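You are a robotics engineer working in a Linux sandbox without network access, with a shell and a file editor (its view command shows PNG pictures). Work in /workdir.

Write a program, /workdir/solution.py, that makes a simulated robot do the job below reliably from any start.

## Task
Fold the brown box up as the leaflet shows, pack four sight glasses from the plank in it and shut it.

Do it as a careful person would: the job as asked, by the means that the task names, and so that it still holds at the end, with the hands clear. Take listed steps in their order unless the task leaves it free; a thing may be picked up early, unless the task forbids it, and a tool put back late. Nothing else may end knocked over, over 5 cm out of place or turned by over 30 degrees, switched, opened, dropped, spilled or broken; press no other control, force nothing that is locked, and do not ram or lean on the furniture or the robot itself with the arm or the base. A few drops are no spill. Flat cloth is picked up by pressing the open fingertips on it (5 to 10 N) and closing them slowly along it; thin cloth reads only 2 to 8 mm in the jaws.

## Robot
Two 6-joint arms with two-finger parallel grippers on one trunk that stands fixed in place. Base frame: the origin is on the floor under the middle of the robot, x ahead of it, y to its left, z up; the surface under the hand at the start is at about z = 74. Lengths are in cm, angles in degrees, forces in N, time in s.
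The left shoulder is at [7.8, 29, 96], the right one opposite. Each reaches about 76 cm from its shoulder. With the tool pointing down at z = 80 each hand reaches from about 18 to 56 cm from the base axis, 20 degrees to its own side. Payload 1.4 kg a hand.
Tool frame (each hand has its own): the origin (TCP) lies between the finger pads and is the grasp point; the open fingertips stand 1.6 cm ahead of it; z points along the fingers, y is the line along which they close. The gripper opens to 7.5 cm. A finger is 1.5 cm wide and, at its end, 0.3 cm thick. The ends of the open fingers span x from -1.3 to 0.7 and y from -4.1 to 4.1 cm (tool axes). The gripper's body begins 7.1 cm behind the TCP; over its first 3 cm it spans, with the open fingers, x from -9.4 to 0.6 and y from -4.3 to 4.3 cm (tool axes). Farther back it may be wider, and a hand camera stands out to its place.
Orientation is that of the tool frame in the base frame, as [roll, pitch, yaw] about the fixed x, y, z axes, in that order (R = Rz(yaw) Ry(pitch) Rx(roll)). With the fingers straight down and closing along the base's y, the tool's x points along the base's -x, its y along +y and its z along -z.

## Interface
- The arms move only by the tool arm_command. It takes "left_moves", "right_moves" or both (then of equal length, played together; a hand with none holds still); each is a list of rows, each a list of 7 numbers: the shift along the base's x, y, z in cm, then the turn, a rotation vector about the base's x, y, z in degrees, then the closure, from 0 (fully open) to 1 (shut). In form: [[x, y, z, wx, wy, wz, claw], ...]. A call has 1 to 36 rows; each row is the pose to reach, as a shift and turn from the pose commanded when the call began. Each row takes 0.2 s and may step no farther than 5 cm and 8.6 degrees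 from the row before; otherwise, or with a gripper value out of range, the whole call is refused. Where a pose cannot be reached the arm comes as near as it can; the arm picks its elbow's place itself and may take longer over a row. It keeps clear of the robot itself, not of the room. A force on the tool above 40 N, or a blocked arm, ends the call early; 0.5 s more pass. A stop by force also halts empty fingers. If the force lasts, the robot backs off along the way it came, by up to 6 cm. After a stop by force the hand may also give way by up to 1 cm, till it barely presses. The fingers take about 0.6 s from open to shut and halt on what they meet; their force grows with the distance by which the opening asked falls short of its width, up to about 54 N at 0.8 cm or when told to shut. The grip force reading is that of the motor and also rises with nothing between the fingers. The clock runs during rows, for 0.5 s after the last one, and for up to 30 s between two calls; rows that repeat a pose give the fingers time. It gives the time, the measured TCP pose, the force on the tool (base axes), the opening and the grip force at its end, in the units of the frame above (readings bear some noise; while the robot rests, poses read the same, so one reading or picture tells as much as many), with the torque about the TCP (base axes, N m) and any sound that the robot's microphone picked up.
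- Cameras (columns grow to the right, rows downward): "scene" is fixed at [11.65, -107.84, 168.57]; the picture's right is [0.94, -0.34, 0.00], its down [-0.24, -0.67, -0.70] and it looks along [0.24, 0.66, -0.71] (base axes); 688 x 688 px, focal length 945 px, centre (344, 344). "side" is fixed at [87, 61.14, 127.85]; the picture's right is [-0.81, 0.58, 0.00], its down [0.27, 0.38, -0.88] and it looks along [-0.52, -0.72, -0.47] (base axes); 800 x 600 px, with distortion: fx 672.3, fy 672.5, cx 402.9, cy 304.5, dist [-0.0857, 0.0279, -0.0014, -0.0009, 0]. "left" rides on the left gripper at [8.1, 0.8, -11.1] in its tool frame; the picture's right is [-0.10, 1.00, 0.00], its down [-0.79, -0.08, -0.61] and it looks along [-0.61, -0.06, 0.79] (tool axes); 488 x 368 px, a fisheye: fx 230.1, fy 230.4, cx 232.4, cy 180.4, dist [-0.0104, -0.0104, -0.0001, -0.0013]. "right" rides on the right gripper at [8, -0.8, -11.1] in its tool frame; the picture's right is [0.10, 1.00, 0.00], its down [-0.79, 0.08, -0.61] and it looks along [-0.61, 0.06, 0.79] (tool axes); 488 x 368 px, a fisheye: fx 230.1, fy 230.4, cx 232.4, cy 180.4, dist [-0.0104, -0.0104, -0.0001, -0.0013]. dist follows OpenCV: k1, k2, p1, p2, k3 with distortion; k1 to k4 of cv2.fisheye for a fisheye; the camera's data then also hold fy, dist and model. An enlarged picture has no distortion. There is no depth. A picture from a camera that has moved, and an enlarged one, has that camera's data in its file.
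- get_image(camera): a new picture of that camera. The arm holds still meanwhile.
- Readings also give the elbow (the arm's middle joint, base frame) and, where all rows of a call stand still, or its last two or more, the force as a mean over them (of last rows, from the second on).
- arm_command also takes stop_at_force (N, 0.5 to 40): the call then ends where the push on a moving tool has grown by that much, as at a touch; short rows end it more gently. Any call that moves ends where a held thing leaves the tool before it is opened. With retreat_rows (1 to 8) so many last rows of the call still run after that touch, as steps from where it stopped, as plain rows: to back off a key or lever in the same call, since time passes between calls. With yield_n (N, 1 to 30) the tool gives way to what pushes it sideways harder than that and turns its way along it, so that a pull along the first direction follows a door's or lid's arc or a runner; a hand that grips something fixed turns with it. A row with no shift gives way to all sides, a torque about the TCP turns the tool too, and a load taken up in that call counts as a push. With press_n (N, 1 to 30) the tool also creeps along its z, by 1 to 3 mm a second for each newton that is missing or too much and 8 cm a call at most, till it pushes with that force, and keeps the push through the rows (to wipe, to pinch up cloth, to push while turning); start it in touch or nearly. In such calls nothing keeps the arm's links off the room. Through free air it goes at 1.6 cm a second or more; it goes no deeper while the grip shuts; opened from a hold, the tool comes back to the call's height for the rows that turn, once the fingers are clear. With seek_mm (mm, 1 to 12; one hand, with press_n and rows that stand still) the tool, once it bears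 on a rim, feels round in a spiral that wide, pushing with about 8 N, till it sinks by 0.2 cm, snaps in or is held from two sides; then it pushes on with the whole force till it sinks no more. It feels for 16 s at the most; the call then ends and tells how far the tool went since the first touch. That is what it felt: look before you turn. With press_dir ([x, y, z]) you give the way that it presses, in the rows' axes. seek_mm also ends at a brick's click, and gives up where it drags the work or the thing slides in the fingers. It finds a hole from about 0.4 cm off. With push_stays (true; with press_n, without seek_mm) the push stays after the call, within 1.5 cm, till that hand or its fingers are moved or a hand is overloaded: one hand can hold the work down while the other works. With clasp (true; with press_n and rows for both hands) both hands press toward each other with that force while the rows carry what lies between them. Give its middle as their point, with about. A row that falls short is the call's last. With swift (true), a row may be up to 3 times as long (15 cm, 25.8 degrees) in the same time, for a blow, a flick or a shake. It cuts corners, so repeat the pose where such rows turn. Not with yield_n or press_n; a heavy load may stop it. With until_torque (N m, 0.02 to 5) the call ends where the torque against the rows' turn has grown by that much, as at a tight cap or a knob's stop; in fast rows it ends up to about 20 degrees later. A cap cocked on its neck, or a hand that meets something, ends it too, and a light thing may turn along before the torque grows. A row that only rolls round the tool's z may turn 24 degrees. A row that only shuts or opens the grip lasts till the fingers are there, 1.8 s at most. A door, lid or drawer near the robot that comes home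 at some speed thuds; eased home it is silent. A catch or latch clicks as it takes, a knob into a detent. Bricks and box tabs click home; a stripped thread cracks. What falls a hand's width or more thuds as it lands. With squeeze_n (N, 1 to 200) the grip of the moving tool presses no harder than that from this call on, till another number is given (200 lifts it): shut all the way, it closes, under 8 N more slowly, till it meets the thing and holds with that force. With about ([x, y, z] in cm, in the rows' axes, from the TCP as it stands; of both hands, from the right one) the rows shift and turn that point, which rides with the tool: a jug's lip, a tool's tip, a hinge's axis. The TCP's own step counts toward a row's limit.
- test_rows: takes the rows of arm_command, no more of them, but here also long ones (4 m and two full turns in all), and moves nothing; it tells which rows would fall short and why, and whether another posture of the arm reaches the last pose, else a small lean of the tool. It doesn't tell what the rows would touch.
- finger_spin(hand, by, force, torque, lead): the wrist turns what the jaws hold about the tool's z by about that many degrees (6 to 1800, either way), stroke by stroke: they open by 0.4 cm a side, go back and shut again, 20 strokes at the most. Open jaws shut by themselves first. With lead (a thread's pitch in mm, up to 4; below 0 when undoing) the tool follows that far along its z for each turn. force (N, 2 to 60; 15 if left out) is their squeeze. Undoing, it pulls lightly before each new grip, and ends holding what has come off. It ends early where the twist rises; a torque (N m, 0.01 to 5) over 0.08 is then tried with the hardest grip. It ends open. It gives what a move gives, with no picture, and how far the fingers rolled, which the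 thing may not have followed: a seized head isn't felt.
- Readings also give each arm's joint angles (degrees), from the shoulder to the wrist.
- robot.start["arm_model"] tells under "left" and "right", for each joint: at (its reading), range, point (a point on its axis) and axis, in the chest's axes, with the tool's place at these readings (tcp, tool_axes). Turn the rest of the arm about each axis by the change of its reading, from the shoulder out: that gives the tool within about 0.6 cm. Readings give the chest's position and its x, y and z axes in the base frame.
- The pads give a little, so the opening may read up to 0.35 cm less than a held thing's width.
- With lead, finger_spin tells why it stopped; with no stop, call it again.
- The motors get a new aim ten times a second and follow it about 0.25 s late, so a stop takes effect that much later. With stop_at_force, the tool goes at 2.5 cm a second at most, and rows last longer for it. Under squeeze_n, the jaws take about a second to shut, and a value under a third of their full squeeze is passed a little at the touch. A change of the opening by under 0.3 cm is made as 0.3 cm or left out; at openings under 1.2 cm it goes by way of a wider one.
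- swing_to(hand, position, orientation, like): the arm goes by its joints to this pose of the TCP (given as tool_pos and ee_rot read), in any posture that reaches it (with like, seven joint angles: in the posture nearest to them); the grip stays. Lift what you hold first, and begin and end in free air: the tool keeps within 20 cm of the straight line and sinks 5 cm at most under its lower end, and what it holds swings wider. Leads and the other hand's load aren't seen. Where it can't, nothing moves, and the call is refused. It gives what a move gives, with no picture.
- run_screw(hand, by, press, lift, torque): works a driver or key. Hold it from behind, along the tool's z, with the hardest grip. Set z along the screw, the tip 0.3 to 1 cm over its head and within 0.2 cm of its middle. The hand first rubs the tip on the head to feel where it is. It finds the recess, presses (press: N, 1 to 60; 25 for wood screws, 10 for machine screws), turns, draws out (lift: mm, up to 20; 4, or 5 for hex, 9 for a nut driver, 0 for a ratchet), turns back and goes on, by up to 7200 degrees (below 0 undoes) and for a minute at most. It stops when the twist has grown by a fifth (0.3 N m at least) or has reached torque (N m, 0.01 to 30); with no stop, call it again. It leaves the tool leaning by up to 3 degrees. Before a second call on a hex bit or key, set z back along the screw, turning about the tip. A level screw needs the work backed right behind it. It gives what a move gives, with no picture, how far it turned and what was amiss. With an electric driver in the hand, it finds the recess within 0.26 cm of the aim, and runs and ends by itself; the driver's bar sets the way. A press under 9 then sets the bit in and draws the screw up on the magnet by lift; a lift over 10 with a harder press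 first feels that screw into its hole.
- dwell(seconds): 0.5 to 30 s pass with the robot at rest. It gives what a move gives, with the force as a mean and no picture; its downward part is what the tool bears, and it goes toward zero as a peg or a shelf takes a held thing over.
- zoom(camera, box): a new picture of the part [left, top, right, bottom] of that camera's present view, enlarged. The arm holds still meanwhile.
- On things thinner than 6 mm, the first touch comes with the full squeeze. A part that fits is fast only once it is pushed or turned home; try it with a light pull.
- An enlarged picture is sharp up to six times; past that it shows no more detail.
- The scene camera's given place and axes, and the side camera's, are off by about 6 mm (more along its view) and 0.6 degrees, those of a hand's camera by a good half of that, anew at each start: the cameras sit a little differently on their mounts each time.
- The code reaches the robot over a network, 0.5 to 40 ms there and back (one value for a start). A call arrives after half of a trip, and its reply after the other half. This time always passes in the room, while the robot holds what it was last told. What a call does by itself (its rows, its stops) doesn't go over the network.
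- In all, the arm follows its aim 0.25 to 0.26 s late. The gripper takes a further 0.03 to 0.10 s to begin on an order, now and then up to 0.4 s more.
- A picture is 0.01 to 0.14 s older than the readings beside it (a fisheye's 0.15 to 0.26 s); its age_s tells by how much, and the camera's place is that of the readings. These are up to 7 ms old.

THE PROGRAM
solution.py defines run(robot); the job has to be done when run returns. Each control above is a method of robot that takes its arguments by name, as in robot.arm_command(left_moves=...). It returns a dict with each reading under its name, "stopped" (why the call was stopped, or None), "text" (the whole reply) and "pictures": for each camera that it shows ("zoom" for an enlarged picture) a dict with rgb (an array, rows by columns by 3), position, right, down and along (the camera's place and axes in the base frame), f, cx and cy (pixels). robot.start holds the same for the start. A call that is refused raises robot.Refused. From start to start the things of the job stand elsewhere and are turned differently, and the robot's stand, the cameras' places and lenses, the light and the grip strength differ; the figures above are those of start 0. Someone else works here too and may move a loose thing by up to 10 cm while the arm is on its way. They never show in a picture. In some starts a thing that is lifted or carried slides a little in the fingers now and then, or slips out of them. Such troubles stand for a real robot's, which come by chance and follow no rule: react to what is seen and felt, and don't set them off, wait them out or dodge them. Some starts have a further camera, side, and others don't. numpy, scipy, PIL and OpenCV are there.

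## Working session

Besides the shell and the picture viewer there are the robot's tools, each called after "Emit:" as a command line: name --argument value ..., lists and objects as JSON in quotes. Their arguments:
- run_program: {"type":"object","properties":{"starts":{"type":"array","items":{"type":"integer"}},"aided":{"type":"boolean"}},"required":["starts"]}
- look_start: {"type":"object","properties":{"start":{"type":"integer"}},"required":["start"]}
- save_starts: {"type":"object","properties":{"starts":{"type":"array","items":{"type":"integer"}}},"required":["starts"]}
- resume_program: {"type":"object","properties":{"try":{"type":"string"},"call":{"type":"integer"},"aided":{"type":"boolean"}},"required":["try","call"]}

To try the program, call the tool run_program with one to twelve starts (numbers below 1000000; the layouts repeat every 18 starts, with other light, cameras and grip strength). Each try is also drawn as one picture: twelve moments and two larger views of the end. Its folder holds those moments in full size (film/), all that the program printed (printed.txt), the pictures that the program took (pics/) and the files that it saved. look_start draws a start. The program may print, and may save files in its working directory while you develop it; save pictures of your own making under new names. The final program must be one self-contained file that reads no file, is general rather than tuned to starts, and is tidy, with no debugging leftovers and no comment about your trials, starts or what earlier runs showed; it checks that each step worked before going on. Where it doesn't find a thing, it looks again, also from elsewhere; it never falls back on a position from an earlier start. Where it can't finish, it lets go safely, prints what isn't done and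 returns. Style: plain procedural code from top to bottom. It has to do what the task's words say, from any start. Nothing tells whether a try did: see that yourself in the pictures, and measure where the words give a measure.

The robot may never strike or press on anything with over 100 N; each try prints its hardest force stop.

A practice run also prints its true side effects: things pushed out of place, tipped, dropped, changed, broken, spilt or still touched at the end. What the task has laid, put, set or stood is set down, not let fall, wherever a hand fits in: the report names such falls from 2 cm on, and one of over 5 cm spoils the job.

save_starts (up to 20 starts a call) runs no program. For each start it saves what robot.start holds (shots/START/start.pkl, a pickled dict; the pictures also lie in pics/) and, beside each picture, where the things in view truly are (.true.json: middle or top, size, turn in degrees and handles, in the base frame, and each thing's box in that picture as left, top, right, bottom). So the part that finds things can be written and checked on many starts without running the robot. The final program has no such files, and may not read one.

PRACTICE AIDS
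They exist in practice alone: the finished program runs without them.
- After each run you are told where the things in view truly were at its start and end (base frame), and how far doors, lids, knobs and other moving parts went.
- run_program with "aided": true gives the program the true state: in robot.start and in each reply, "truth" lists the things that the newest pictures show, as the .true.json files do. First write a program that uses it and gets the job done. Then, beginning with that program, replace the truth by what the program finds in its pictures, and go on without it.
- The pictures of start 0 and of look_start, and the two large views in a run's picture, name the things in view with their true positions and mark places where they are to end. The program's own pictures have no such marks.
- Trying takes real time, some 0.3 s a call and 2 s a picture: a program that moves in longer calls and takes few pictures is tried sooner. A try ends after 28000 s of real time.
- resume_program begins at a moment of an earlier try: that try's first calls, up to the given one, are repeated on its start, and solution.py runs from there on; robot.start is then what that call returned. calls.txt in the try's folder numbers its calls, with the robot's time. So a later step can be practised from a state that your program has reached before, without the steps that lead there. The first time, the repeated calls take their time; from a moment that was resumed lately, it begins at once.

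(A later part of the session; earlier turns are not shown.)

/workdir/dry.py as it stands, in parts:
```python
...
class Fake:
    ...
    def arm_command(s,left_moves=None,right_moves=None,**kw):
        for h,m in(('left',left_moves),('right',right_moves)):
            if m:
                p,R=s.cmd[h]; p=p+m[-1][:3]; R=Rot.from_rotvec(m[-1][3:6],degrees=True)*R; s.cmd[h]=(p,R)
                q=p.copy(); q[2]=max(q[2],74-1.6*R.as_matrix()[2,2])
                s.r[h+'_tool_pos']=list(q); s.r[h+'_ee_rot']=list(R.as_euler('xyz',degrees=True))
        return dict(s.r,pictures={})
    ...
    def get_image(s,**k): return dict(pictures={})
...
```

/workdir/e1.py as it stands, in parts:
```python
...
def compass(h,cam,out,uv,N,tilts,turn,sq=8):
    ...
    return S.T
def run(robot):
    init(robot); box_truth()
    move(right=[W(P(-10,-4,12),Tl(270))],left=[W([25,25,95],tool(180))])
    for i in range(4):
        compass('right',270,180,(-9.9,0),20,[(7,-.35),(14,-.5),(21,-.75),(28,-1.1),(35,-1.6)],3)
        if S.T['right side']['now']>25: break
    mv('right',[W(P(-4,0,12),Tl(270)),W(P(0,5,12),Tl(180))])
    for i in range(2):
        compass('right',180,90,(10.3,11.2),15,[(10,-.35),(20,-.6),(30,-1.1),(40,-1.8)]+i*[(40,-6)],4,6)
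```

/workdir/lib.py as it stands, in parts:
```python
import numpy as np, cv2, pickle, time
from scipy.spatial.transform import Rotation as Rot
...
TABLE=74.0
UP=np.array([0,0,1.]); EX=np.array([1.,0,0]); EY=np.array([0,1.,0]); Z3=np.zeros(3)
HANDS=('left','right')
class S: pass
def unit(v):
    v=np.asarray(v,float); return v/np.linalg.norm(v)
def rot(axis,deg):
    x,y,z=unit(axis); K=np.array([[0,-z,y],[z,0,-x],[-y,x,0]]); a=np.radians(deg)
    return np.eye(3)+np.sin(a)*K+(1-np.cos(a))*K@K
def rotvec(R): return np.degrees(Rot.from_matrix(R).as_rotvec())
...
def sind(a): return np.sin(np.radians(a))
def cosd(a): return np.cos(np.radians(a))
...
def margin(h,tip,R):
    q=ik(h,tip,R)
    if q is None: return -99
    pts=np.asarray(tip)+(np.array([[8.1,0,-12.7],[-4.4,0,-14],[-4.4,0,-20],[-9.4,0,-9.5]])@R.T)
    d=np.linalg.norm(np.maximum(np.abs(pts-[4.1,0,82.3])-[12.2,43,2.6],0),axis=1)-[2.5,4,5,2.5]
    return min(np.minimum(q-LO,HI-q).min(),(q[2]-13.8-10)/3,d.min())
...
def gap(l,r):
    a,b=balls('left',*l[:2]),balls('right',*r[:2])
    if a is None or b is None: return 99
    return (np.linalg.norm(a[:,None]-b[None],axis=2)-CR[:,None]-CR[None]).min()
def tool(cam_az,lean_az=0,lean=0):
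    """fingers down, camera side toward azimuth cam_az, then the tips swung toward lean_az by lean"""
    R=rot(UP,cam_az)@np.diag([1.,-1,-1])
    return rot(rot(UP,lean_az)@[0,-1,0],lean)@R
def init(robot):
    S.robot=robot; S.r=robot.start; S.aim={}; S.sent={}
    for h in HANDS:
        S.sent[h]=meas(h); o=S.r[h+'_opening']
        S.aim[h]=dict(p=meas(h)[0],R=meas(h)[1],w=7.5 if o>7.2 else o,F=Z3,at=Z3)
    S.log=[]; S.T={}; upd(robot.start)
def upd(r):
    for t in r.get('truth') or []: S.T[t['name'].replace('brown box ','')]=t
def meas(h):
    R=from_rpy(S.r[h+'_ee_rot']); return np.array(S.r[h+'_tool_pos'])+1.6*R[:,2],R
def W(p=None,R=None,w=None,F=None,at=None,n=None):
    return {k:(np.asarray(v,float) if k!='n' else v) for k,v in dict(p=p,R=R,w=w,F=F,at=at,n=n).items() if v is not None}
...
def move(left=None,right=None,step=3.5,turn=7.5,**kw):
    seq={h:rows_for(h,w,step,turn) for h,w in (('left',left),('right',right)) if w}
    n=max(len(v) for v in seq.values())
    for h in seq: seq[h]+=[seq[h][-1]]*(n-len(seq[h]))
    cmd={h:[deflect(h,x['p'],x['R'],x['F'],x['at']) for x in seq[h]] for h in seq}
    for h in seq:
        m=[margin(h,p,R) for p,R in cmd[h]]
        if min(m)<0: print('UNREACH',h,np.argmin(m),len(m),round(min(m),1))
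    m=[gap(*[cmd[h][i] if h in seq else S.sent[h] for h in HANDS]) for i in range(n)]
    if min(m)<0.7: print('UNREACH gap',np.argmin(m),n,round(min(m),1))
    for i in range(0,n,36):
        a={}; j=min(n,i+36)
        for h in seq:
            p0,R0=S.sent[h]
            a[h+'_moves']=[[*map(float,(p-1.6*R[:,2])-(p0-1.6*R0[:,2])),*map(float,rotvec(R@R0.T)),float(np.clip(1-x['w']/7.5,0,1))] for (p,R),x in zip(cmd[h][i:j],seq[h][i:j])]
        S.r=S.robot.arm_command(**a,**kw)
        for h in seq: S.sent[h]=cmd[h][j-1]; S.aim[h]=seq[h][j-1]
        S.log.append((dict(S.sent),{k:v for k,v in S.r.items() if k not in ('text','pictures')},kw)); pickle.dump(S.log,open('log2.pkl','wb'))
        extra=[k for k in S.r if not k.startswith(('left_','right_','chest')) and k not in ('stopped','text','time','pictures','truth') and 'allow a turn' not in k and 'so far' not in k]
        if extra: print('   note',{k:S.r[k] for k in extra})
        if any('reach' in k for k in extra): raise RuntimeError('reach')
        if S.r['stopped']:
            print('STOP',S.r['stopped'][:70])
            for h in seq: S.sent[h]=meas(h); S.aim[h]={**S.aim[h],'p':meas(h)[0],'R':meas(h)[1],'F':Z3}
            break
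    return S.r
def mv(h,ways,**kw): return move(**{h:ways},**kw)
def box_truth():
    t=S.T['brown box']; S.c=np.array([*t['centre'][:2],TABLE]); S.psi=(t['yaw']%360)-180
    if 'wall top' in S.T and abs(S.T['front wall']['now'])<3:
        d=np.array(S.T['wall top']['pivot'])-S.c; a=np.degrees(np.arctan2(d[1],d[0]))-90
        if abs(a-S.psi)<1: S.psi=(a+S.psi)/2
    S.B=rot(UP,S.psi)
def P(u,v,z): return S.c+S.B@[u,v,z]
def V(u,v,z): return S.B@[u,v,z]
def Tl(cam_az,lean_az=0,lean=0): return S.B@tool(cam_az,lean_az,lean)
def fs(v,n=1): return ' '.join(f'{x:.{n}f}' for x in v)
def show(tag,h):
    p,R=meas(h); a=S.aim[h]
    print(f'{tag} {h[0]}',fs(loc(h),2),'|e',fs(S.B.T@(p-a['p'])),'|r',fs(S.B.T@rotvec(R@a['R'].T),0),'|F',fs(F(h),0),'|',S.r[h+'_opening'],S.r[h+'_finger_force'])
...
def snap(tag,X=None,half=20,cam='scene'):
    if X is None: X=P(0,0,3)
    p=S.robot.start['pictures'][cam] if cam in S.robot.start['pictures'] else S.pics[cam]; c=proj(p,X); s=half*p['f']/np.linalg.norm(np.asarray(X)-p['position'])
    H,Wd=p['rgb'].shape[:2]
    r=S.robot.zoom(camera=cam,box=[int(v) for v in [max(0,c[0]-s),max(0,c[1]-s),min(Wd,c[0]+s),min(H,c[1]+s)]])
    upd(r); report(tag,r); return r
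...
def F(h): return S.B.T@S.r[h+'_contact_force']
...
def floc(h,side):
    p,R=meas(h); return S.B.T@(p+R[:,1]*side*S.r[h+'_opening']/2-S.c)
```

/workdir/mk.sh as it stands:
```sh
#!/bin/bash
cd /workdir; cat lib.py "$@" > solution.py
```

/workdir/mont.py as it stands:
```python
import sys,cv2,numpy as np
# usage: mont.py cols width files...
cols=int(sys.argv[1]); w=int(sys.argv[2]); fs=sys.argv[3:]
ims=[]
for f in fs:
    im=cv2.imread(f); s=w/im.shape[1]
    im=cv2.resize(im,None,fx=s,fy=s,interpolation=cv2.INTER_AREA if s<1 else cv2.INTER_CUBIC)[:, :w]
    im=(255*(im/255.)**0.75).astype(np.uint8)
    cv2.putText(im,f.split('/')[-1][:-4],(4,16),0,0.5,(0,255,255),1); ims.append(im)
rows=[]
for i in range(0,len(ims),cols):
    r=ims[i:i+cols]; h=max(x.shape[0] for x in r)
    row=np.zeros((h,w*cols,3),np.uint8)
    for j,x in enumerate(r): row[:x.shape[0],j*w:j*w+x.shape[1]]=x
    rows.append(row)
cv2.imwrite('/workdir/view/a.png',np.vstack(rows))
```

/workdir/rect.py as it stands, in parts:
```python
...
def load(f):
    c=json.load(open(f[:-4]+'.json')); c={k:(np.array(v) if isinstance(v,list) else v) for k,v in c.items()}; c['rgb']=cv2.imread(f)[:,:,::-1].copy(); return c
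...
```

```bash
cd /workdir; python3 - <<'E'
s=open('e1.py').read()
s=s[:s.index('def run')]+'''def run(robot):
    init(robot); box_truth()
    move(right=[W(P(-10,5,12),Tl(180))],left=[W([25,30,95],tool(180))])
    h='right'
    for i in range(2):
        compass('right',180,90,(-10.3,11.2),15,[(10,-.35),(20,-.6),(30,-1.1),(40,-1.8)]+i*[(40,-6)],4,6)
    for z in (4,3,2,1,.3):
        mv(h,[W(P(-10.3,12,9),Tl(180),0)]); mv(h,[W(P(-10.3,10,5.5)),W(P(-10.3,7,5)),W(P(-10.3,8.3-np.sqrt(4.5**2-z*z),z+.3))],step=.7); snap(('z',z),P(-10,9,2),7)
        mv(h,[W(P(-10.3,7,5)),W(P(-10.3,10,7))],step=1); snap('rel',P(-10,9,2),7); box_truth()
    mv('right',[W(P(-10,0,12),Tl(270))])
    for i in range(4):
        compass('right',270,180,(-9.9,0),20,[(7,-.35),(14,-.5),(21,-.75),(28,-1.1),(35,-1.6)],3)
        if S.T['right side']['now']>25: break
'''
open('e1.py','w').write(s)
E
./mk.sh e1.py; python3 dry.py 15
```

```text
15 []
```

Emit:
run_program --starts '[15]' --aided true

```text
start 15: the program ran to its end; ended at 130 s after 114 calls; force stops 0; side effects: none; picture: runs/025_start15/film.png
truly, at the start (base frame, cm): brown box middle [43.7, -16.9, 74.1], turned -174.0 degrees; sight glass middle [48.5, 8.7, 75.8], turned 80.0 degrees; brown box inside top [43.7, -17.1, 74.3], turned -174.0 degrees; sight glass middle [32.5, 8.7, 75.8], turned 0.0 degrees; sight glass middle [56.5, 8.7, 75.8], turned 120.0 degrees; sight glass middle [40.5, 8.7, 75.8], turned 40.0 degrees; plank middle [44.5, 8.7, 74.4], turned -90.0 degrees; brown box right side middle [33.4, -18.0, 74.1], turned to 0.0 degrees (shut 90.0, open 0.0); brown box right front ear middle [32.3, -7.0, 74.1], turned to -0.0 degrees (shut 90.0, open 0.0); brown box inner wall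 middle [42.1, -1.3, 74.1], turned to 0.0 degrees (shut 90.0, open 0.0); brown box wall top middle [42.3, -3.7, 74.1], turned to -0.0 degrees (shut 90.0, open 0.0); brown box front wall middle [42.6, -6.2, 74.1], turned to -0.0 degrees (shut 90.0, open 0.0); brown box right back ear middle [34.5, -28.7, 74.1], turned to 0.0 degrees (shut 90.0, open 0.0); brown box back wall middle [44.8, -27.7, 74.1], turned to -0.0 degrees (shut 90.0, open 0.0); brown box left front ear middle [52.8, -4.9, 74.1], turned to -0.0 degrees (shut 90.0, open 0.0); duster middle [64.8, 21.9, 76.0], its own corners [[53.0, 22.4, 74.1], [65.1, 27.8, 74.1], [76.0, 13.9, 76.5], [72.8, 23.3, 75.8]], 21% lying open
truly, at the end (base frame, cm): brown box middle [42.3, -17.5, 74.1], turned -175.0 degrees; sight glass middle [48.5, 8.7, 75.8], turned 80.0 degrees; brown box inside top [42.4, -17.7, 74.3], turned -175.0 degrees; sight glass middle [32.5, 8.7, 75.8], turned 0.0 degrees; sight glass middle [56.5, 8.7, 75.8], turned 120.0 degrees; sight glass middle [40.5, 8.7, 75.8], turned 40.0 degrees; brown box right side middle [32.2, -18.4, 74.9], turned to 21.6 degrees (shut 90.0, open 0.0); brown box right back ear middle [33.1, -29.1, 74.9], turned to 0.2 degrees (shut 90.0, open 0.0); brown box right front ear middle [31.6, -7.4, 75.6], turned to 16.3 degrees (shut 90.0, open 0.0); brown box back wall middle [43.2, -28.3, 74.2], turned to 0.1 degrees (shut 90.0, open 0.0); brown box front wall middle [41.5, -6.7, 74.2], turned to 0.9 degrees (shut 90.0, open 0.0); brown box wall top middle [41.3, -4.3, 74.2], turned to -0.0 degrees (shut 90.0, open 0.0); brown box inner wall middle [41.1, -1.8, 74.3], turned to -0.0 degrees (shut 90.0, open 0.0); brown box left side middle [52.6, -16.7, 74.2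], turned to 0.1 degrees (shut 90.0, open 0.0); brown box right lid wing middle [34.8, -39.6, 74.2], turned to 0.0 degrees (shut 90.0, open 0.0); brown box left back ear middle [53.5, -27.4, 74.2], turned to 0.1 degrees (shut 90.0, open 0.0)
truly, parts that move: brown box right side turns from 90 (shut) to 0 (open) degrees: 0 at the start, -0.2 to 49.5 on the way, 21.6 at the end; brown box right front ear turns from 90 (shut) to 0 (open) degrees: -0 at the start, -0 to 42 on the way, 16.3 at the end; brown box inner wall turns from 90 (shut) to 0 (open) degrees: 0 at the start, 0 to 0 on the way, -0 at the end; brown box wall top turns from 90 (shut) to 0 (open) degrees: -0 at the start, -0 to -0 on the way, -0 at the end; brown box front wall turns from 90 (shut) to 0 (open) degrees: -0 at the start, -0 to 0.9 on the way, 0.9 at the end; brown box right back ear turns from 90 (shut) to 0 (open) degrees: 0 at the start, 0 to 0.2 on the way, 0.2 at the end; brown box back wall turns from 90 (shut) to 0 (open) degrees: -0 at the start, -0.2 to 0.2 on the way, 0.1 at the end; brown box left front ear turns from 90 (shut) to 0 (open) degrees: -0 at the start, -0 to 0.1 on the way, 0.1 at the end
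6.58: 10/6.46/10 20/6.05/5 30/5.47/1
== 30 box 43.7 -17.1 6; NfE 32
== rel box 43.7 -17.1 6; NfE 9
   note {'stopped in row 3 (right hand)': 'the held thing left the tool; the commanded pose is now the measured one'}
STOP stopped in row 3 (right hand): the held thing left the tool; the comma
6.28: 10/6.06/5 20/5.81/2 30/5.17/1
== 30 box 43.7 -17.3 5; NfE 42
== rel box 43.7 -17.3 5; NfE 16
== ('z', 4) box 43.7 -17.3 5; NfE 16
== rel box 43.7 -17.3 5; NfE 16
== ('z', 3) box 43.7 -17.3 5; NfE 16
== rel box 43.7 -17.3 5; NfE 16
== ('z', 2) box 43.7 -17.3 5; NfE 16
== rel box 43.7 -17.3 5; NfE 16
== ('z', 1) box 43.7 -17.3 5; NfE 16
== rel box 43.7 -17.3 5; NfE 16
== ('z', 0.3) box 43.7 -17.3 5; NfE 16
== rel box 43.7 -17.3 5; NfE 16
5.62: 7/5.56/13 14/5.11/0
== 14 box 43.2 -17.3 6; NfE 16
== rel box 43.2 -17.3 6; NfE 16
5.93: 7/5.87/13 14/5.65/10 21/5.06/0
== 21 box 42.7 -17.3 6; NS 4; NfE 16
== rel box 42.7 -17.3 6; NS 4; NfE 16
5.63: 7/5.58/15 14/5.3/12 21/5.08/8 28/4.76/4 35/3.92/0
== 35 box 42.4 -17.4 5; NS 13; NfE 16
== rel box 42.4 -17.4 5; NS 13; NfE 16
5.54: 7/5.45/15 14/5.35/9 21/4.97/7 28/4.62/3 35/3.94/1
== 35 box 42.3 -17.5 5; NS 49; NfE 16; fW 1
== rel box 42.3 -17.5 5; NS 22; NfE 16; fW 1
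```

```bash
cd /workdir; tail -3 runs/025_start15/calls.txt; python3 - <<'E'
s=open('lib.py').read()
old=s[s.index("    for i in range(0,n,36):"):s.index("def mv(h")]
new='''    i=0
    while i<n:
        a={}; j=min(n,i+36)
        for h in seq:
            p0,R0=S.sent[h]
            a[h+'_moves']=[[*map(float,(p-1.6*R[:,2])-(p0-1.6*R0[:,2])),*map(float,rotvec(R@R0.T)),float(np.clip(1-x['w']/7.5,0,1))] for (p,R),x in zip(cmd[h][i:j],seq[h][i:j])]
        S.r=S.robot.arm_command(**a,**kw)
        for h in seq: S.sent[h]=cmd[h][j-1]; S.aim[h]=seq[h][j-1]
        S.log.append((dict(S.sent),{k:v for k,v in S.r.items() if k not in ('text','pictures')},kw)); pickle.dump(S.log,open('log2.pkl','wb'))
        extra=[k for k in S.r if not k.startswith(('left_','right_','chest','stopped')) and k not in ('text','time','pictures','truth') and 'allow a turn' not in k and 'so far' not in k]
        if extra: print('   note',{k:str(S.r[k])[:80] for k in extra})
        if any('reach' in k for k in extra): raise RuntimeError('reach')
        if S.r['stopped']:
            print('STOP',S.r['stopped'][11:60])
            for h in seq: S.sent[h]=meas(h)
            if 'left the tool' in S.r['stopped']:
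                i+=max(0,int(re.search(r'row (\\d+)',S.r['stopped']).group(1))-2); continue
            for h in seq: S.aim[h]={**S.aim[h],'p':meas(h)[0],'R':meas(h)[1],'F':Z3}
            break
        i=j
    return S.r
'''
s=s.replace(old,new).replace('pickle, time','pickle, time, re')
s=s.replace("S.log=[]; S.T={}; upd(robot.start)","""S.log=[]; S.T={}; upd(robot.start); S.pics=dict(robot.start.get('pictures') or {})
    if 'scene' not in S.pics:
        r=robot.get_image(camera='scene'); upd(r); S.pics.update(r['pictures'])""")
s=s.replace("p=S.robot.start['pictures'][cam] if cam in S.robot.start['pictures'] else S.pics[cam]","p=S.pics[cam]")
s=s.replace("if 'wall top' in S.T and abs(S.T['front wall']['now'])<3:","if False:")
open('lib.py','w').write(s)
E
cat > e1.py <<'E'
def stroke(h,cam,out,hinge,a,path,N,turn=4,**kw):
    o=V(cosd(out),sind(out),0); anchor=P(*hinge,.2)-a*o
    side=-np.sign(Tl(cam)[:,1]@o)
    def at(t,w,dz=0,**k):
        R=Tl(cam,out,t); return W(anchor+dz*UP-R[:,1]*side*w/2,R,w,at=[0,side*w/2,0],**k)
    t,w=path[0]
    mv(h,[at(t,w,6,F=Z3),at(t,w,.8)]); mv(h,[at(t,w,-.8),W(n=1)],step=.4)
    anchor[2]=floc(h,side)[2]+TABLE
    mv(h,[at(t,w,F=N*UP,n=3)]); txt=''
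    for t,w in path[1:]:
        mv(h,[at(t,w,n=3)],turn=turn,**kw)
        txt+=f" {t:.0f}/{S.r[h+'_opening']}/{S.r[h+'_finger_force']:.0f}"
    print(txt,fs(F(h),0)); snap(t,P(*hinge,1),8)
    mv(h,[at(t,7.5,F=Z3,n=5),at(t,7.5,2),at(min(t,20),7.5,7)]); snap('rel',P(*hinge,1),8); box_truth()
def arc(a,pts):
    return [(np.degrees(np.arctan2(r*sind(th),a+r*cosd(th))),min(7.5,np.hypot(r*sind(th),a+r*cosd(th)))) for th,r in pts]
def run(robot):
    init(robot); box_truth()
    stroke('right',270,180,(-8.3,0),2.6,[(0,7.5),(0,6.3),(12,6),(24,5.5),(35,4.7),(35,3),(35,1.5)],22)
    for end in (135,150,165,175):
        stroke('right',270,180,(-8.3,0),4.8,[(27,7.5)]+arc(4.8,[(th,3.5) for th in range(75,end+1,15)]+[(end,3.5)]),22)
E
./mk.sh e1.py; python3 dry.py 15
```

```text
112 127.3 s zoom
113 129.6 s arm_command
114 129.7 s zoom
15 [('UNREACH right 3 4 -99', 'UNREACH right '), ('UNREACH right 0 3 -99', 'UNREACH right '), ('UNREACH right 0 3 -99', ' 31/7.5/0 36/7'), ('UNREACH right 0 10 -99', '== rel '), ('UNREACH right 3 4 -99', 'UNREACH right '), ('UNREACH right 0 3 -99', 'UNREACH right ')]
```

```bash
cd /workdir; cat > t.py <<'E'
exec(open('lib.py').read())
def arc(a,pts):
    return [(np.degrees(np.arctan2(r*sind(th),a+r*cosd(th))),min(7.5,np.hypot(r*sind(th),a+r*cosd(th)))) for th,r in pts]
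def ok(h,cam,out,hinge,a,path):
    o=V(cosd(out),sind(out),0); anchor=P(*hinge,.2)-a*o
    side=-np.sign(Tl(cam)[:,1]@o); m=99
    for t,w,dz in path:
        R=Tl(cam,out,t); m=min(m,margin(h,anchor+dz*UP-R[:,1]*side*w/2,R))
    return m
for name,out,u in (('near',180,-8.3),('far',0,8.3)):
  for psi in (-30,0,30):
    print(name,psi)
    for y in (-5,-10,-15,-20,-25,-30):
        row=''
        for x in range(28,54,3):
            S.c=np.array([x,y,74.]); S.B=rot(UP,psi); best=(-1,'-')
            for h in HANDS:
                for cam in (90,270):
                    if ok(h,cam,out,(u,0),2.6,[(0,7.5,0),(0,7.5,3)])<1: continue
                    t=0
                    while t<60 and ok(h,cam,out,(u,0),4.8,[(t+5,7.5,3),(t+5,4,0)])>1: t+=5
                    best=max(best,(t,h[0]+str(cam//90)))
            row+=f' {best[0]:3d}{best[1]:2s}'
        print(f'{y:4d}',row)
E
python3 t.py
```

```text
near -30
  -5   -1-   -1-   55r3  45r3  40r3  30r3  20r3  10r3   0r3
 -10   -1-   -1-   55r3  50r3  40r3  35r3  30r3  20r3   5r3
 -15   -1-   -1-   55r3  50r3  40r3  35r3  30r3  25r3  15r3
 -20   -1-   -1-   55r3  50r3  40r3  35r3  30r3  25r3  20r3
 -25   -1-   -1-   50r3  45r3  40r3  35r3  30r3  25r3  20r3
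 -30   -1-   -1-   50r3  45r3  40r3  35r3  30r3  25r3  20r3
near 0
  -5   -1-   40r3  40r3  35r3  30r3  25r3  20r3  15r3   5r3
 -10   -1-   45r3  40r3  35r3  30r3  30r3  25r3  25r1  20r1
 -15   -1-   50r3  45r3  40r3  40r1  35r1  30r1  25r1  20r1
 -20   -1-   55r1  50r1  45r1  40r1  35r3  30r3  25r3  20r3
 -25   -1-   55r1  50r1  45r3  40r3  35r3  30r3  25r3  20r3
 -30   -1-   55r3  50r3  45r3  40r3  35r3  30r3  25r3  20r3
near 30
  -5   -1-   -1-   45l1  30r3  30r1  25r3  20r3  15r3  10r3
 -10   -1-   -1-   40r3  35r3  30r3  30r3  25r3  20r3  15r3
 -15   -1-   -1-   40r3  40r3  35r3  30r3  30r3  25r3  20r3
 -20   -1-   -1-   45r3  40r3  40r3  35r3  30r3  25r3  25r3
 -25   -1-   -1-   50r3  45r3  40r3  35r3  35r3  30r3  25r3
 -30   -1-   -1-   50r1  45r1  40r1  35r1  30r1  25r1  20r1
far -30
  -5   45r3  55r3  60r3  60r3  60r3  -1-   -1-   -1-   -1- 
 -10   45r3  55r3  60r3  60r3  60r3  60r3  -1-   -1-   -1- 
 -15   45r3  55r3  60r3  60r3  60r3  60r3  60r3  -1-   -1- 
 -20   45r3  55r3  60r3  60r3  60r3  60r3  60r3  -1-   -1- 
 -25   45r3  55r3  60r3  60r3  60r3  60r3  60r3   0r1   0r1
 -30   45r3  55r3  60r3  60r3  60r3  60r3  60r3  60r1  60r1
far 0
  -5   40r3  45r3  55r3  60r3  60r3   5r1  -1-   -1-   -1- 
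 -10   40r3  45r3  55r3  60r3  60r3  60r3  60r1  -1-   -1- 
 -15   40r3  45r3  55r3  60r3  60r3  60r3  60r1  -1-   -1- 
 -20   40r3  45r3  55r3  60r3  60r3  60r3  60r3  60r1  -1- 
 -25   40r3  45r3  55r3  60r3  60r3  60r3  60r3  60r1  -1- 
 -30   40r3  45r3  50r3  55r3  60r3  60r3  60r3  60r3  -1- 
far 30
  -5   45r1  55r1  60r1  60r3  60r3  -1-   -1-   -1-   -1- 
 -10   45r1  55r1  60r1  60r3  60r3  60r3  -1-   -1-   -1- 
 -15   45r1  55r1  55r1  60r3  60r3  60r3  60r3  -1-   -1- 
 -20   45r1  55r1  55r1  60r1  60r3  60r3  60r3  60r3  -1- 
 -25   45r1  55r1  60r1  60r1  60r3  60r3  60r3  60r3  -1- 
 -30   45r1  55r1  60r1  60r1  60r3  60r3  60r3  60r3  60r3
```

```bash
cd /workdir; python3 - <<'E'
s=open('e1.py').read()
s=s.replace("    init(robot); box_truth()\n","""    init(robot); box_truth(); h='right'
    mv(h,[W(P(0,-3,8),Tl(270),7.5),W(P(0,-3,1))]); mv(h,[W(P(0,-3,-.6))],step=.4)
    p=meas(h)[0]; mv(h,[W(p,F=8*UP,n=2),W(p+[-6,-2,0],F=[4,1,8])],step=.7); mv(h,[W(F=Z3),W(S.aim[h]['p']+7*UP)]); snap('drag'); box_truth()
    if 'Fake' in str(robot): S.c=np.array([36.5,-19.5,74])
""")
open('e1.py','w').write(s)
E
./mk.sh e1.py; python3 dry.py 15
```

```text
15 [('UNREACH right 3 4 -99', 'UNREACH right '), ('UNREACH right 0 3 -99', 'UNREACH right '), ('UNREACH right 0 3 -99', ' 31/7.5/0 36/7'), ('UNREACH right 0 10 -99', '== rel '), ('UNREACH right 3 4 -99', 'UNREACH right '), ('UNREACH right 0 3 -99', 'UNREACH right ')]
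```

Emit:
resume_program --try "025_start15" --call 114 --aided true

```text
start 15: the program crashed; ended at 161 s after 26 calls; force stops 1, the hardest at 52 N; side effects: sg box is still touched; picture: runs/026_start15/film.png
truly, at the start (base frame, cm): brown box middle [43.7, -16.9, 74.1], turned -174.0 degrees; sight glass middle [48.5, 8.7, 75.8], turned 80.0 degrees; brown box inside top [43.7, -17.1, 74.3], turned -174.0 degrees; sight glass middle [32.5, 8.7, 75.8], turned 0.0 degrees; sight glass middle [56.5, 8.7, 75.8], turned 120.0 degrees; sight glass middle [40.5, 8.7, 75.8], turned 40.0 degrees; plank middle [44.5, 8.7, 74.4], turned -90.0 degrees; brown box right side middle [33.4, -18.0, 74.1], turned to 0.0 degrees (shut 90.0, open 0.0); brown box right front ear middle [32.3, -7.0, 74.1], turned to -0.0 degrees (shut 90.0, open 0.0); brown box inner wall middle [42.1, -1.3, 74.1], turned to 0.0 degrees (shut 90.0, open 0.0); brown box wall top middle [42.3, -3.7, 74.1], turned to -0.0 degrees (shut 90.0, open 0.0); brown box front wall middle [42.6, -6.2, 74.1], turned to -0.0 degrees (shut 90.0, open 0.0); brown box right back ear middle [34.5, -28.7, 74.1], turned to 0.0 degrees (shut 90.0, open 0.0); brown box back wall middle [44.8, -27.7, 74.1], turned to -0.0 degrees (shut 90.0, open 0.0); brown box left front ear middle [52.8, -4.9, 74.1], turned to -0.0 degrees (shut 90.0, open 0.0); duster middle [64.8, 21.9, 76.0], its own corners [[53.0, 22.4, 74.1], [65.1, 27.8, 74.1], [76.0, 13.9, 76.5], [72.8, 23.3, 75.8]], 21% lying open
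truly, at the end (base frame, cm): brown box middle [41.0, -19.1, 74.1], turned -177.0 degrees; sight glass middle [48.5, 8.7, 75.8], turned 80.0 degrees; brown box inside top [41.0, -19.3, 74.3], turned -177.0 degrees; sight glass middle [32.5, 8.7, 75.8], turned 0.0 degrees; sight glass middle [56.5, 8.7, 75.8], turned 120.0 degrees; sight glass middle [40.5, 8.7, 75.8], turned 40.0 degrees; brown box right side middle [31.1, -19.7, 75.3], turned to 32.4 degrees (shut 90.0, open 0.0); brown box back wall middle [41.7, -29.9, 74.2], turned to 0.2 degrees (shut 90.0, open 0.0); brown box front wall middle [40.4, -8.3, 74.2], turned to 0.8 degrees (shut 90.0, open 0.0); brown box right back ear middle [31.7, -30.5, 75.3], turned to 0.2 degrees (shut 90.0, open 0.0); brown box right front ear middle [30.9, -8.8, 75.9], turned to 16.3 degrees (shut 90.0, open 0.0); brown box left side middle [51.3, -18.5, 74.2], turned to 0.4 degrees (shut 90.0, open 0.0); brown box wall top middle [40.3, -5.8, 74.2], turned to -0.1 degrees (shut 90.0, open 0.0); brown box inner wall middle [40.1, -3.4, 74.2], turned to -0.0 degrees (shut 90.0, open 0.0); brown box left back ear middle [51.9, -29.3, 74.2], turned to 0.6 degrees (shut 90.0, open 0.0); brown box left front ear middle [50.7, -7.5, 74.2], turned to 0.6 degrees (shut 90.0, open 0.0)
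truly, parts that move: brown box right side turns from 90 (shut) to 0 (open) degrees: 0 at the start, -0.2 to 68.9 on the way, 32.4 at the end; brown box right front ear turns from 90 (shut) to 0 (open) degrees: -0 at the start, -0 to 42 on the way, 16.3 at the end; brown box inner wall turns from 90 (shut) to 0 (open) degrees: 0 at the start, 0 to 0 on the way, -0 at the end; brown box wall top turns from 90 (shut) to 0 (open) degrees: -0 at the start, -0.1 to -0 on the way, -0.1 at the end; brown box front wall turns from 90 (shut) to 0 (open) degrees: -0 at the start, -0 to 1.2 on the way, 0.8 at the end; brown box right back ear turns from 90 (shut) to 0 (open) degrees: 0 at the start, 0 to 0.2 on the way, 0.2 at the end; brown box back wall turns from 90 (shut) to 0 (open) degrees: -0 at the start, -0.2 to 0.2 on the way, 0.2 at the end; brown box left front ear turns from 90 (shut) to 0 (open) degrees: -0 at the start, -0 to 0.6 on the way, 0.6 at the end
== drag box 38.7 -19.0 7; NS 22; NfE 16
 0/6.24/0 12/5.98/3 24/5.45/0 35/4.63/0 35/3.35/20 35/2.06/31 -0 4 33
== 35 box 40.2 -19.1 4; NS 69; NfE 16; fW 1
== rel box 41.1 -19.1 3; NS 32; NfE 16; fW 1
STOP row 3 (right hand): the force on the tool passed 
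UNREACH right 2 3 -13.9
   note {'right hand out of reach, approached as far as the arm can': 'row 1 (row 1: joint 4 at its end (1 is at the shoulder); short by 0.2 cm and 3.0'}
Traceback (most recent call last):
  File "solution.py", line 191, in run
    stroke('right',270,180,(-8.3,0),4.8,[(27,7.5)]+arc(4.8,[(th,3.5) for th in range(75,end+1,15)]+[(end,3.5)]),22)
    ~~~~~~^^^^^^^^^^^^^^^^^^^^^^^^^^^^^^^^^^^^^^^^^^^^^^^^^^^^^^^^^^^^^^^^^^^^^^^^^^^^^^^^^^^^^^^^^^^^^^^^^^^^^^^^^
  File "solution.py", line 178, in stroke
    mv(h,[at(t,w,n=3)],turn=turn,**kw)
    ~~^^^^^^^^^^^^^^^^^^^^^^^^^^^^^^^^
  File "solution.py", line 126, in mv
    def mv(h,ways,**kw): return move(**{h:ways},**kw)
                                ~~~~^^^^^^^^^^^^^^^^^
  File "solution.py", line 116, in move
    if any('reach' in k for k in extra): raise RuntimeError('reach')
                                         ^^^^^^^^^^^^^^^^^^^^^^^^^^^
RuntimeError: reach
```

```bash
cd /workdir; ls runs/026_start15/pics | grep png | tail -5; f=($(ls runs/026_start15/pics/*zoom*.png)); n=${#f[@]}; python3 mont.py 2 500 ${f[n-2]} ${f[n-1]}
```

```text
136_zoom.png
137_scene.png
143_zoom.png
154_zoom.png
156_zoom.png
```

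View /workdir/view/a.png

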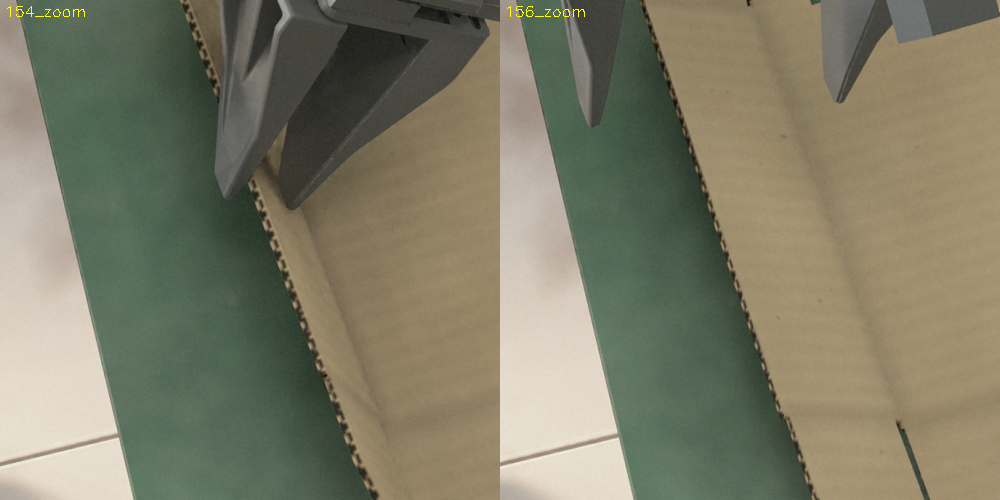

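```bash
cd /workdir
cat rect.py | head -40; cat > t.py <<'E'
import json,glob,numpy as np
for n in range(18):
    T={}
    for f in glob.glob(f'shots/{n}/pics/*.true.json'):
        for t in json.load(open(f))['things']: T.setdefault(t['name'],t)
    b=T['brown box']; p=T.get('plank')
    print(n,b['centre'][:2],round(b['yaw']%360-180),'plank',p and (p['centre'][:2],p['yaw']),[ (k,v['centre'][:2]) for k,v in T.items() if not k.startswith(('brown','sight','plank'))])
T={}
for f in glob.glob(f'shots/15/pics/*.true.json'):
    for t in json.load(open(f))['things']: T.setdefault(t['name'],t)
for k in ('brown box right side','brown box inner wall','brown box wall top','brown box front wall','brown box right front ear','brown box'): print({a:b for a,b in T[k].items() if a!='box'})
E
python3 t.py
```

```text
import cv2,json,numpy as np
def load(f):
    c=json.load(open(f[:-4]+'.json')); c={k:(np.array(v) if isinstance(v,list) else v) for k,v in c.items()}; c['rgb']=cv2.imread(f)[:,:,::-1].copy(); return c
def project(c,X):
    d=np.asarray(X,float)-c['position']; x,y,z=d@c['right'],d@c['down'],d@c['along']
    if c.get('model')=='fisheye':
        r=np.hypot(x,y)+1e-9; t=np.arctan2(r,z); k=c['dist']; s=t*(1+k[0]*t**2+k[1]*t**4+k[2]*t**6+k[3]*t**8)/r
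        a,b=x*s,y*s
    else:
        a,b=x/z,y/z
        if 'dist' in c:
            k1,k2,p1,p2,k3=c['dist']; r2=a*a+b*b; g=1+k1*r2+k2*r2**2+k3*r2**3
            a,b=a*g+2*p1*a*b+p2*(r2+2*a*a),b*g+p1*(r2+2*b*b)+2*p2*a*b
    return np.stack([c['cx']+c['f']*a,c['cy']+c.get('fy',c['f'])*b],-1)
def rectify(c,ctr,psi,ur,vr,z,s):
    u,v=np.meshgrid(np.arange(ur[0],ur[1],1/s),np.arange(vr[1],vr[0],-1/s))
    cs,sn=np.cos(np.radians(psi)),np.sin(np.radians(psi))
    X=np.stack([ctr[0]+cs*u-sn*v,ctr[1]+sn*u+cs*v,u*0+z],-1)
    p=project(c,X).astype(np.float32)
    return cv2.remap(c['rgb'],p[...,0]-.5,p[...,1]-.5,cv2.INTER_CUBIC)
0 [38.5, -18.0] -17 plank ([34.0, 17.6], 0.0) []
1 [41.3, -15.8] 20 plank ([43.3, 10.5], -92.0) []
2 [44.3, -15.9] 9 plank None []
3 [39.5, -18.9] -9 plank ([38.7, 9.7], -92.0) [('duster', [59.8, 21.9])]
4 [43.4, -29.4] 19 plank None []
5 [34.1, -11.3] -32 plank ([34.9, 15.9], -90.0) []
6 [45.3, -13.4] 32 plank ([43.6, 14.9], -94.0) []
7 [33.7, -23.3] -30 plank ([33.6, 6.4], -94.0) [('duster', [54.8, 16.9])]
8 [37.8, -13.1] -13 plank ([45.0, 15.5], -94.0) []
9 [41.7, -21.9] -32 plank ([40.8, 3.7], -92.0) [('duster', [59.8, 16.9])]
10 [43.9, -19.7] 9 plank ([42.7, 5.1], -89.0) []
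11 [35.3, -22.6] 7 plank None []
12 [43.7, -22.2] -18 plank ([45.4, 3.7], -89.0) []
13 [46.6, -21.6] -19 plank ([48.7, 4.0], -95.0) []
14 [40.3, -11.6] -5 plank ([33.5, 14.4], -89.0) [('duster', [54.8, 26.9])]
15 [43.7, -16.9] 6 plank ([44.5, 8.7], -90.0) [('duster', [64.8, 21.9])]
16 [45.3, -26.8] 13 plank ([42.7, -0.2], -88.0) []
17 [52.5, -17.3] -2 plank ([48.5, 9.5], -89.0) []
{'name': 'brown box right side', 'centre': [33.4, -18.0, 74.1], 'moves': 'turns', 'axis': [-0.1, 0.99, 0.0], 'pivot': [35.5, -17.8, 74.1], 'now': 0.0, 'shut_open': [90.0, 0.0]}
{'name': 'brown box inner wall', 'centre': [42.1, -1.3, 74.1], 'handles': [[41.9, 0.0, 74.1]], 'moves': 'turns', 'axis': [0.99, 0.1, 0.0], 'pivot': [42.3, -3.4, 74.1], 'now': 0.0, 'shut_open': [90.0, 0.0]}
{'name': 'brown box wall top', 'centre': [42.3, -3.7, 74.1], 'moves': 'turns', 'axis': [0.99, 0.1, 0.0], 'pivot': [42.3, -4.0, 74.1], 'now': -0.0, 'shut_open': [90.0, 0.0]}
{'name': 'brown box front wall', 'centre': [42.6, -6.2, 74.1], 'moves': 'turns', 'axis': [0.99, 0.1, 0.0], 'pivot': [42.8, -8.3, 74.1], 'now': -0.0, 'shut_open': [90.0, 0.0]}
{'name': 'brown box right front ear', 'centre': [32.3, -7.0, 74.1], 'handles': [[32.5, -4.9, 74.1]], 'moves': 'turns', 'axis': [0.99, 0.1, 0.0], 'pivot': [32.5, -9.7, 74.1], 'now': -0.0, 'shut_open': [90.0, 0.0]}
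{'name': 'brown box', 'centre': [43.7, -16.9, 74.1], 'size': [16.3, 17.3, 0.3], 'yaw': -174.0, 'tilt': 0, 'foot_top_z': [74.0, 74.3]}
```

```bash
cd /workdir; cat > e1.py <<'E'
def settle(h,p,R,w,at=Z3,high=5):
    """lower the point `at` of the tool onto the surface near p; returns where it touches (as read)"""
    c=lambda dz: p+dz*UP-R@at
    mv(h,[W(c(high),R,w,Z3,at),W(c(.8))]); mv(h,[W(c(-.6),F=Z3),W(n=1)],step=.4)
    q=p.copy(); t,Rm=meas(h); q[2]=(t+Rm@at)[2]
    return q
def drag(h,to):
    R=Tl(270); p=settle(h,P(0,-5,.3),R,7.5); d=np.r_[to-S.c[:2],0]
    mv(h,[W(p,F=7*UP,n=2),W(F=7*UP-4*unit(d)),W(p+d)],step=.7); mv(h,[W(F=Z3),W(S.aim[h]['p']+7*UP)]); snap('drag'); box_truth()
    if 'Fake' in str(S.robot): S.c=np.r_[to,74]
def holder(h,uv,R,N):
    p=settle(h,P(*uv,.3),R,0); mv(h,[W(p,F=N*UP,n=4)]); show('hold',h)
def crease(th,top=0):
    return np.interp(th,[0,15,180],[0,15,81])*.2
def side_wall(h,sg,v,cam,stops):
    o=V(sg,0,0); R=rot(V(1,0,0),18)@Tl(cam,90+90*sg,8); side=np.sign(R[:,1]@o); w=6.5
    at=np.array([0,side*w/2,0])
    p=settle(h,P(sg*13.3,v,0),R,w,at,4); z0=p[2]-TABLE
    def way(th,pre,r=4.25,low=0,**k):
        e=cosd(th)*o+sind(th)*UP; n=-sind(th)*o+cosd(th)*UP
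        return W(P(sg*8.25,v,z0)+r*e-low*UP-R@at,F=pre*e-crease(th)*n,**k)
    mv(h,[W(p-R@at,F=8*UP),W(P(sg*12.5,v,z0)-R@at,F=8*UP+8*o,n=6),W(F=10*UP+11*o,n=3),W(n=2)]); print('seat',fs(floc(h,side),2),S.r[h+'_finger_force'])
    for th in stops:
        mv(h,[way(th,11,n=4)]); print(th,fs(floc(h,side),2),S.r[h+'_finger_force'],end=' '); snap('',P(sg*9,v,1),8)
        if sg*floc(h,side)[0]<8.25+4.25*cosd(th)-1.8: break
    mv(h,[W(F=Z3,n=3),W(P(sg*13.5,v,5)-R@at)]); snap('rel',P(sg*9,v,1),8)
def run(robot):
    init(robot); box_truth()
    move(right=[W(P(0,-5,12),Tl(270))],left=[W([25,20,95],tool(180))])
    drag('right',np.array([38,-17]))
    mv('right',[W(P(-8,-5,10))])
    Rh=Tl(35,-55,32)
    mv('left',[W(P(0,12,14),Rh,0)])
    holder('left',(0,5),Rh,25)
    for sg in (-1,1):
        for i in range(2):
            side_wall('right',sg,-3,270,[7,14,21,30,45,60])
        mv('right',[W(P(8,-6,9))])
E
./mk.sh e1.py; python3 dry.py 15
cat > t.py <<'E'
exec(open('lib.py').read())
S.c=np.array([38,-17,74.]); S.B=rot(UP,6)
for cam,lv in ((270,0),(270,18),(270,30),(90,0),(90,18),(90,30)):
  for hc in (35,215):
    out=[]
    for sg in (-1,1):
        o=V(sg,0,0); R=rot(V(1,0,0),lv)@Tl(cam,90+90*sg,8); side=np.sign(R[:,1]@o); at=np.array([0,side*3.25,0])
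        H=(P(0,5,.3),Tl(hc,-60,32))
        ps=[P(sg*(8.25+4.25*cosd(th)),-3,4.25*sind(th))-R@at for th in (0,45,90,135,165)]
        out+=[min(margin('right',p,R) for p in ps),min(gap(H,(p,R)) for p in ps)]
    print(cam,lv,hc,fs(out),round(margin('left',*H),1))
E
python3 t.py
```

```text
15 [('UNREACH gap 5 6 -1.3', 'UNREACH gap 3 '), ('UNREACH gap 3 5 -2.4', 'UNREACH gap 1 '), ('UNREACH gap 1 4 -3.1', 'hold l -3.74 1'), ('UNREACH gap 0 4 -1.8', 'UNREACH gap 0 '), ('UNREACH gap 0 5 0.4', 'UNREACH gap 9 '), ('UNREACH gap 9 12 0.7', 'seat -7.83 -2.')]
270 0 35 6.9 -5.6 15.5 -0.6 8.3
270 0 215 6.9 -0.8 15.5 -0.8 8.6
270 18 35 7.6 0.2 17.2 2.3 8.3
270 18 215 7.6 1.0 17.2 2.6 8.6
270 30 35 7.8 0.6 17.3 4.2 8.3
270 30 215 7.8 2.8 17.3 4.8 8.6
90 0 35 7.8 -2.4 17.3 3.5 8.3
90 0 215 7.8 -0.3 17.3 1.6 8.6
90 18 35 7.8 0.1 17.1 5.8 8.3
90 18 215 7.8 4.2 17.1 5.7 8.6
90 30 35 7.3 3.5 15.9 7.6 8.3
90 30 215 7.3 7.4 15.9 8.0 8.6
```

```bash
cd /workdir; sed -i "s/Rh=Tl(35,-55,32)/Rh=Tl(215,-60,32)/; s/side_wall('right',sg,-3,270/side_wall('right',sg,-3,90/; s/mv('right',\[W(P(-8,-5,10))\])/mv('right',[W(P(-8,-10,10),rot(V(1,0,0),18)@Tl(180)),W(R=rot(V(1,0,0),18)@Tl(90))])/; s/mv('left',\[W(P(0,12,14),Rh,0)\])/mv('left',[W(P(0,12,10),Rh,0)])/" e1.py; ./mk.sh e1.py; python3 dry.py 15
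```

```text
15 []
```

Emit:
run_program --starts '[15]' --aided true

```text
start 15: the program ran to its end; ended at 60 s after 41 calls; force stops 2, the hardest at 45 N; side effects: sg box is still touched; picture: runs/027_start15/film.png
truly, at the start (base frame, cm): brown box middle [43.7, -16.9, 74.1], turned -174.0 degrees; sight glass middle [48.5, 8.7, 75.8], turned 80.0 degrees; brown box inside top [43.7, -17.1, 74.3], turned -174.0 degrees; sight glass middle [32.5, 8.7, 75.8], turned 0.0 degrees; sight glass middle [56.5, 8.7, 75.8], turned 120.0 degrees; sight glass middle [40.5, 8.7, 75.8], turned 40.0 degrees; plank middle [44.5, 8.7, 74.4], turned -90.0 degrees; brown box right side middle [33.4, -18.0, 74.1], turned to 0.0 degrees (shut 90.0, open 0.0); brown box right front ear middle [32.3, -7.0, 74.1], turned to -0.0 degrees (shut 90.0, open 0.0); brown box inner wall middle [42.1, -1.3, 74.1], turned to 0.0 degrees (shut 90.0, open 0.0); brown box wall top middle [42.3, -3.7, 74.1], turned to -0.0 degrees (shut 90.0, open 0.0); brown box front wall middle [42.6, -6.2, 74.1], turned to -0.0 degrees (shut 90.0, open 0.0); brown box right back ear middle [34.5, -28.7, 74.1], turned to 0.0 degrees (shut 90.0, open 0.0); brown box back wall middle [44.8, -27.7, 74.1], turned to -0.0 degrees (shut 90.0, open 0.0); brown box left front ear middle [52.8, -4.9, 74.1], turned to -0.0 degrees (shut 90.0, open 0.0); duster middle [64.8, 21.9, 76.0], its own corners [[53.0, 22.4, 74.1], [65.1, 27.8, 74.1], [76.0, 13.9, 76.5], [72.8, 23.3, 75.8]], 21% lying open
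truly, at the end (base frame, cm): brown box middle [41.9, -17.3, 74.1], turned -166.0 degrees; sight glass middle [48.5, 8.7, 75.8], turned 80.0 degrees; brown box inside top [42.0, -17.5, 74.3], turned -166.0 degrees; sight glass middle [32.5, 8.7, 75.8], turned 0.0 degrees; sight glass middle [56.5, 8.7, 75.8], turned 120.0 degrees; sight glass middle [40.5, 8.7, 75.8], turned 40.0 degrees; brown box front wall middle [39.4, -6.8, 74.2], turned to 0.2 degrees (shut 90.0, open 0.0); brown box wall top middle [38.8, -4.4, 74.2], turned to 0.0 degrees (shut 90.0, open 0.0); brown box inner wall middle [38.2, -2.0, 74.2], turned to 0.0 degrees (shut 90.0, open 0.0); brown box right front ear middle [29.3, -9.0, 74.2], turned to 0.2 degrees (shut 90.0, open 0.0); brown box right side middle [31.9, -19.7, 74.2], turned to 0.0 degrees (shut 90.0, open 0.0); brown box left back ear middle [54.5, -25.3, 74.2], turned to 0.5 degrees (shut 90.0, open 0.0); brown box back wall middle [44.5, -27.8, 74.2], turned to 0.0 degrees (shut 90.0, open 0.0); brown box left front ear middle [49.4, -4.2, 74.2], turned to 0.3 degrees (shut 90.0, open 0.0); brown box left side middle [52.0, -14.9, 74.2], turned to 0.1 degrees (shut 90.0, open 0.0); brown box left lid wing middle [56.1, -35.9, 74.2], turned to 0.0 degrees (shut 90.0, open 0.0)
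truly, parts that move: brown box right side turns from 90 (shut) to 0 (open) degrees: 0 at the start, 0 to 0.2 on the way, 0 at the end; brown box right front ear turns from 90 (shut) to 0 (open) degrees: -0 at the start, -0 to 0.2 on the way, 0.2 at the end; brown box inner wall turns from 90 (shut) to 0 (open) degrees: 0 at the start, 0 to 0 on the way, 0 at the end; brown box wall top turns from 90 (shut) to 0 (open) degrees: -0 at the start, -0 to -0 on the way, 0 at the end; brown box front wall turns from 90 (shut) to 0 (open) degrees: -0 at the start, -0 to 0.3 on the way, 0.2 at the end; brown box right back ear turns from 90 (shut) to 0 (open) degrees: 0 at the start, 0 to 0.1 on the way, 0.1 at the end; brown box back wall turns from 90 (shut) to 0 (open) degrees: -0 at the start, -0 to 0.1 on the way, 0 at the end; brown box left front ear turns from 90 (shut) to 0 (open) degrees: -0 at the start, -0 to 0.3 on the way, 0.3 at the end
== drag box 39.8 -17.5 7
hold l -0.19 5.34 0.07 |e -0.2 0.3 -0.5 |r 1 0 -0 |F 3 -6 10 | 0.0 36.2
STOP row 5 (right hand): the force on the tool passed 
seat -12.93 -3.24 0.24 3.5
7 -8.35 -3.61 0.87 0.1 ==  box 41.9 -17.6 14
== rel box 41.9 -17.6 14
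STOP row 5 (right hand): the force on the tool passed 
seat -8.72 -4.34 0.35 0.4
7 -8.02 -4.02 1.26 0.0 ==  box 43.1 -17.4 15
== rel box 43.1 -17.4 15
seat 10.81 -2.81 0.55 2.2
7 8.04 -2.88 0.99 0.0 ==  box 42.3 -17.4 14
== rel box 42.3 -17.4 14
seat 10.31 -2.99 0.56 1.6
7 8.00 -2.92 1.10 0.0 ==  box 41.9 -17.3 14
== rel box 41.9 -17.3 14
```

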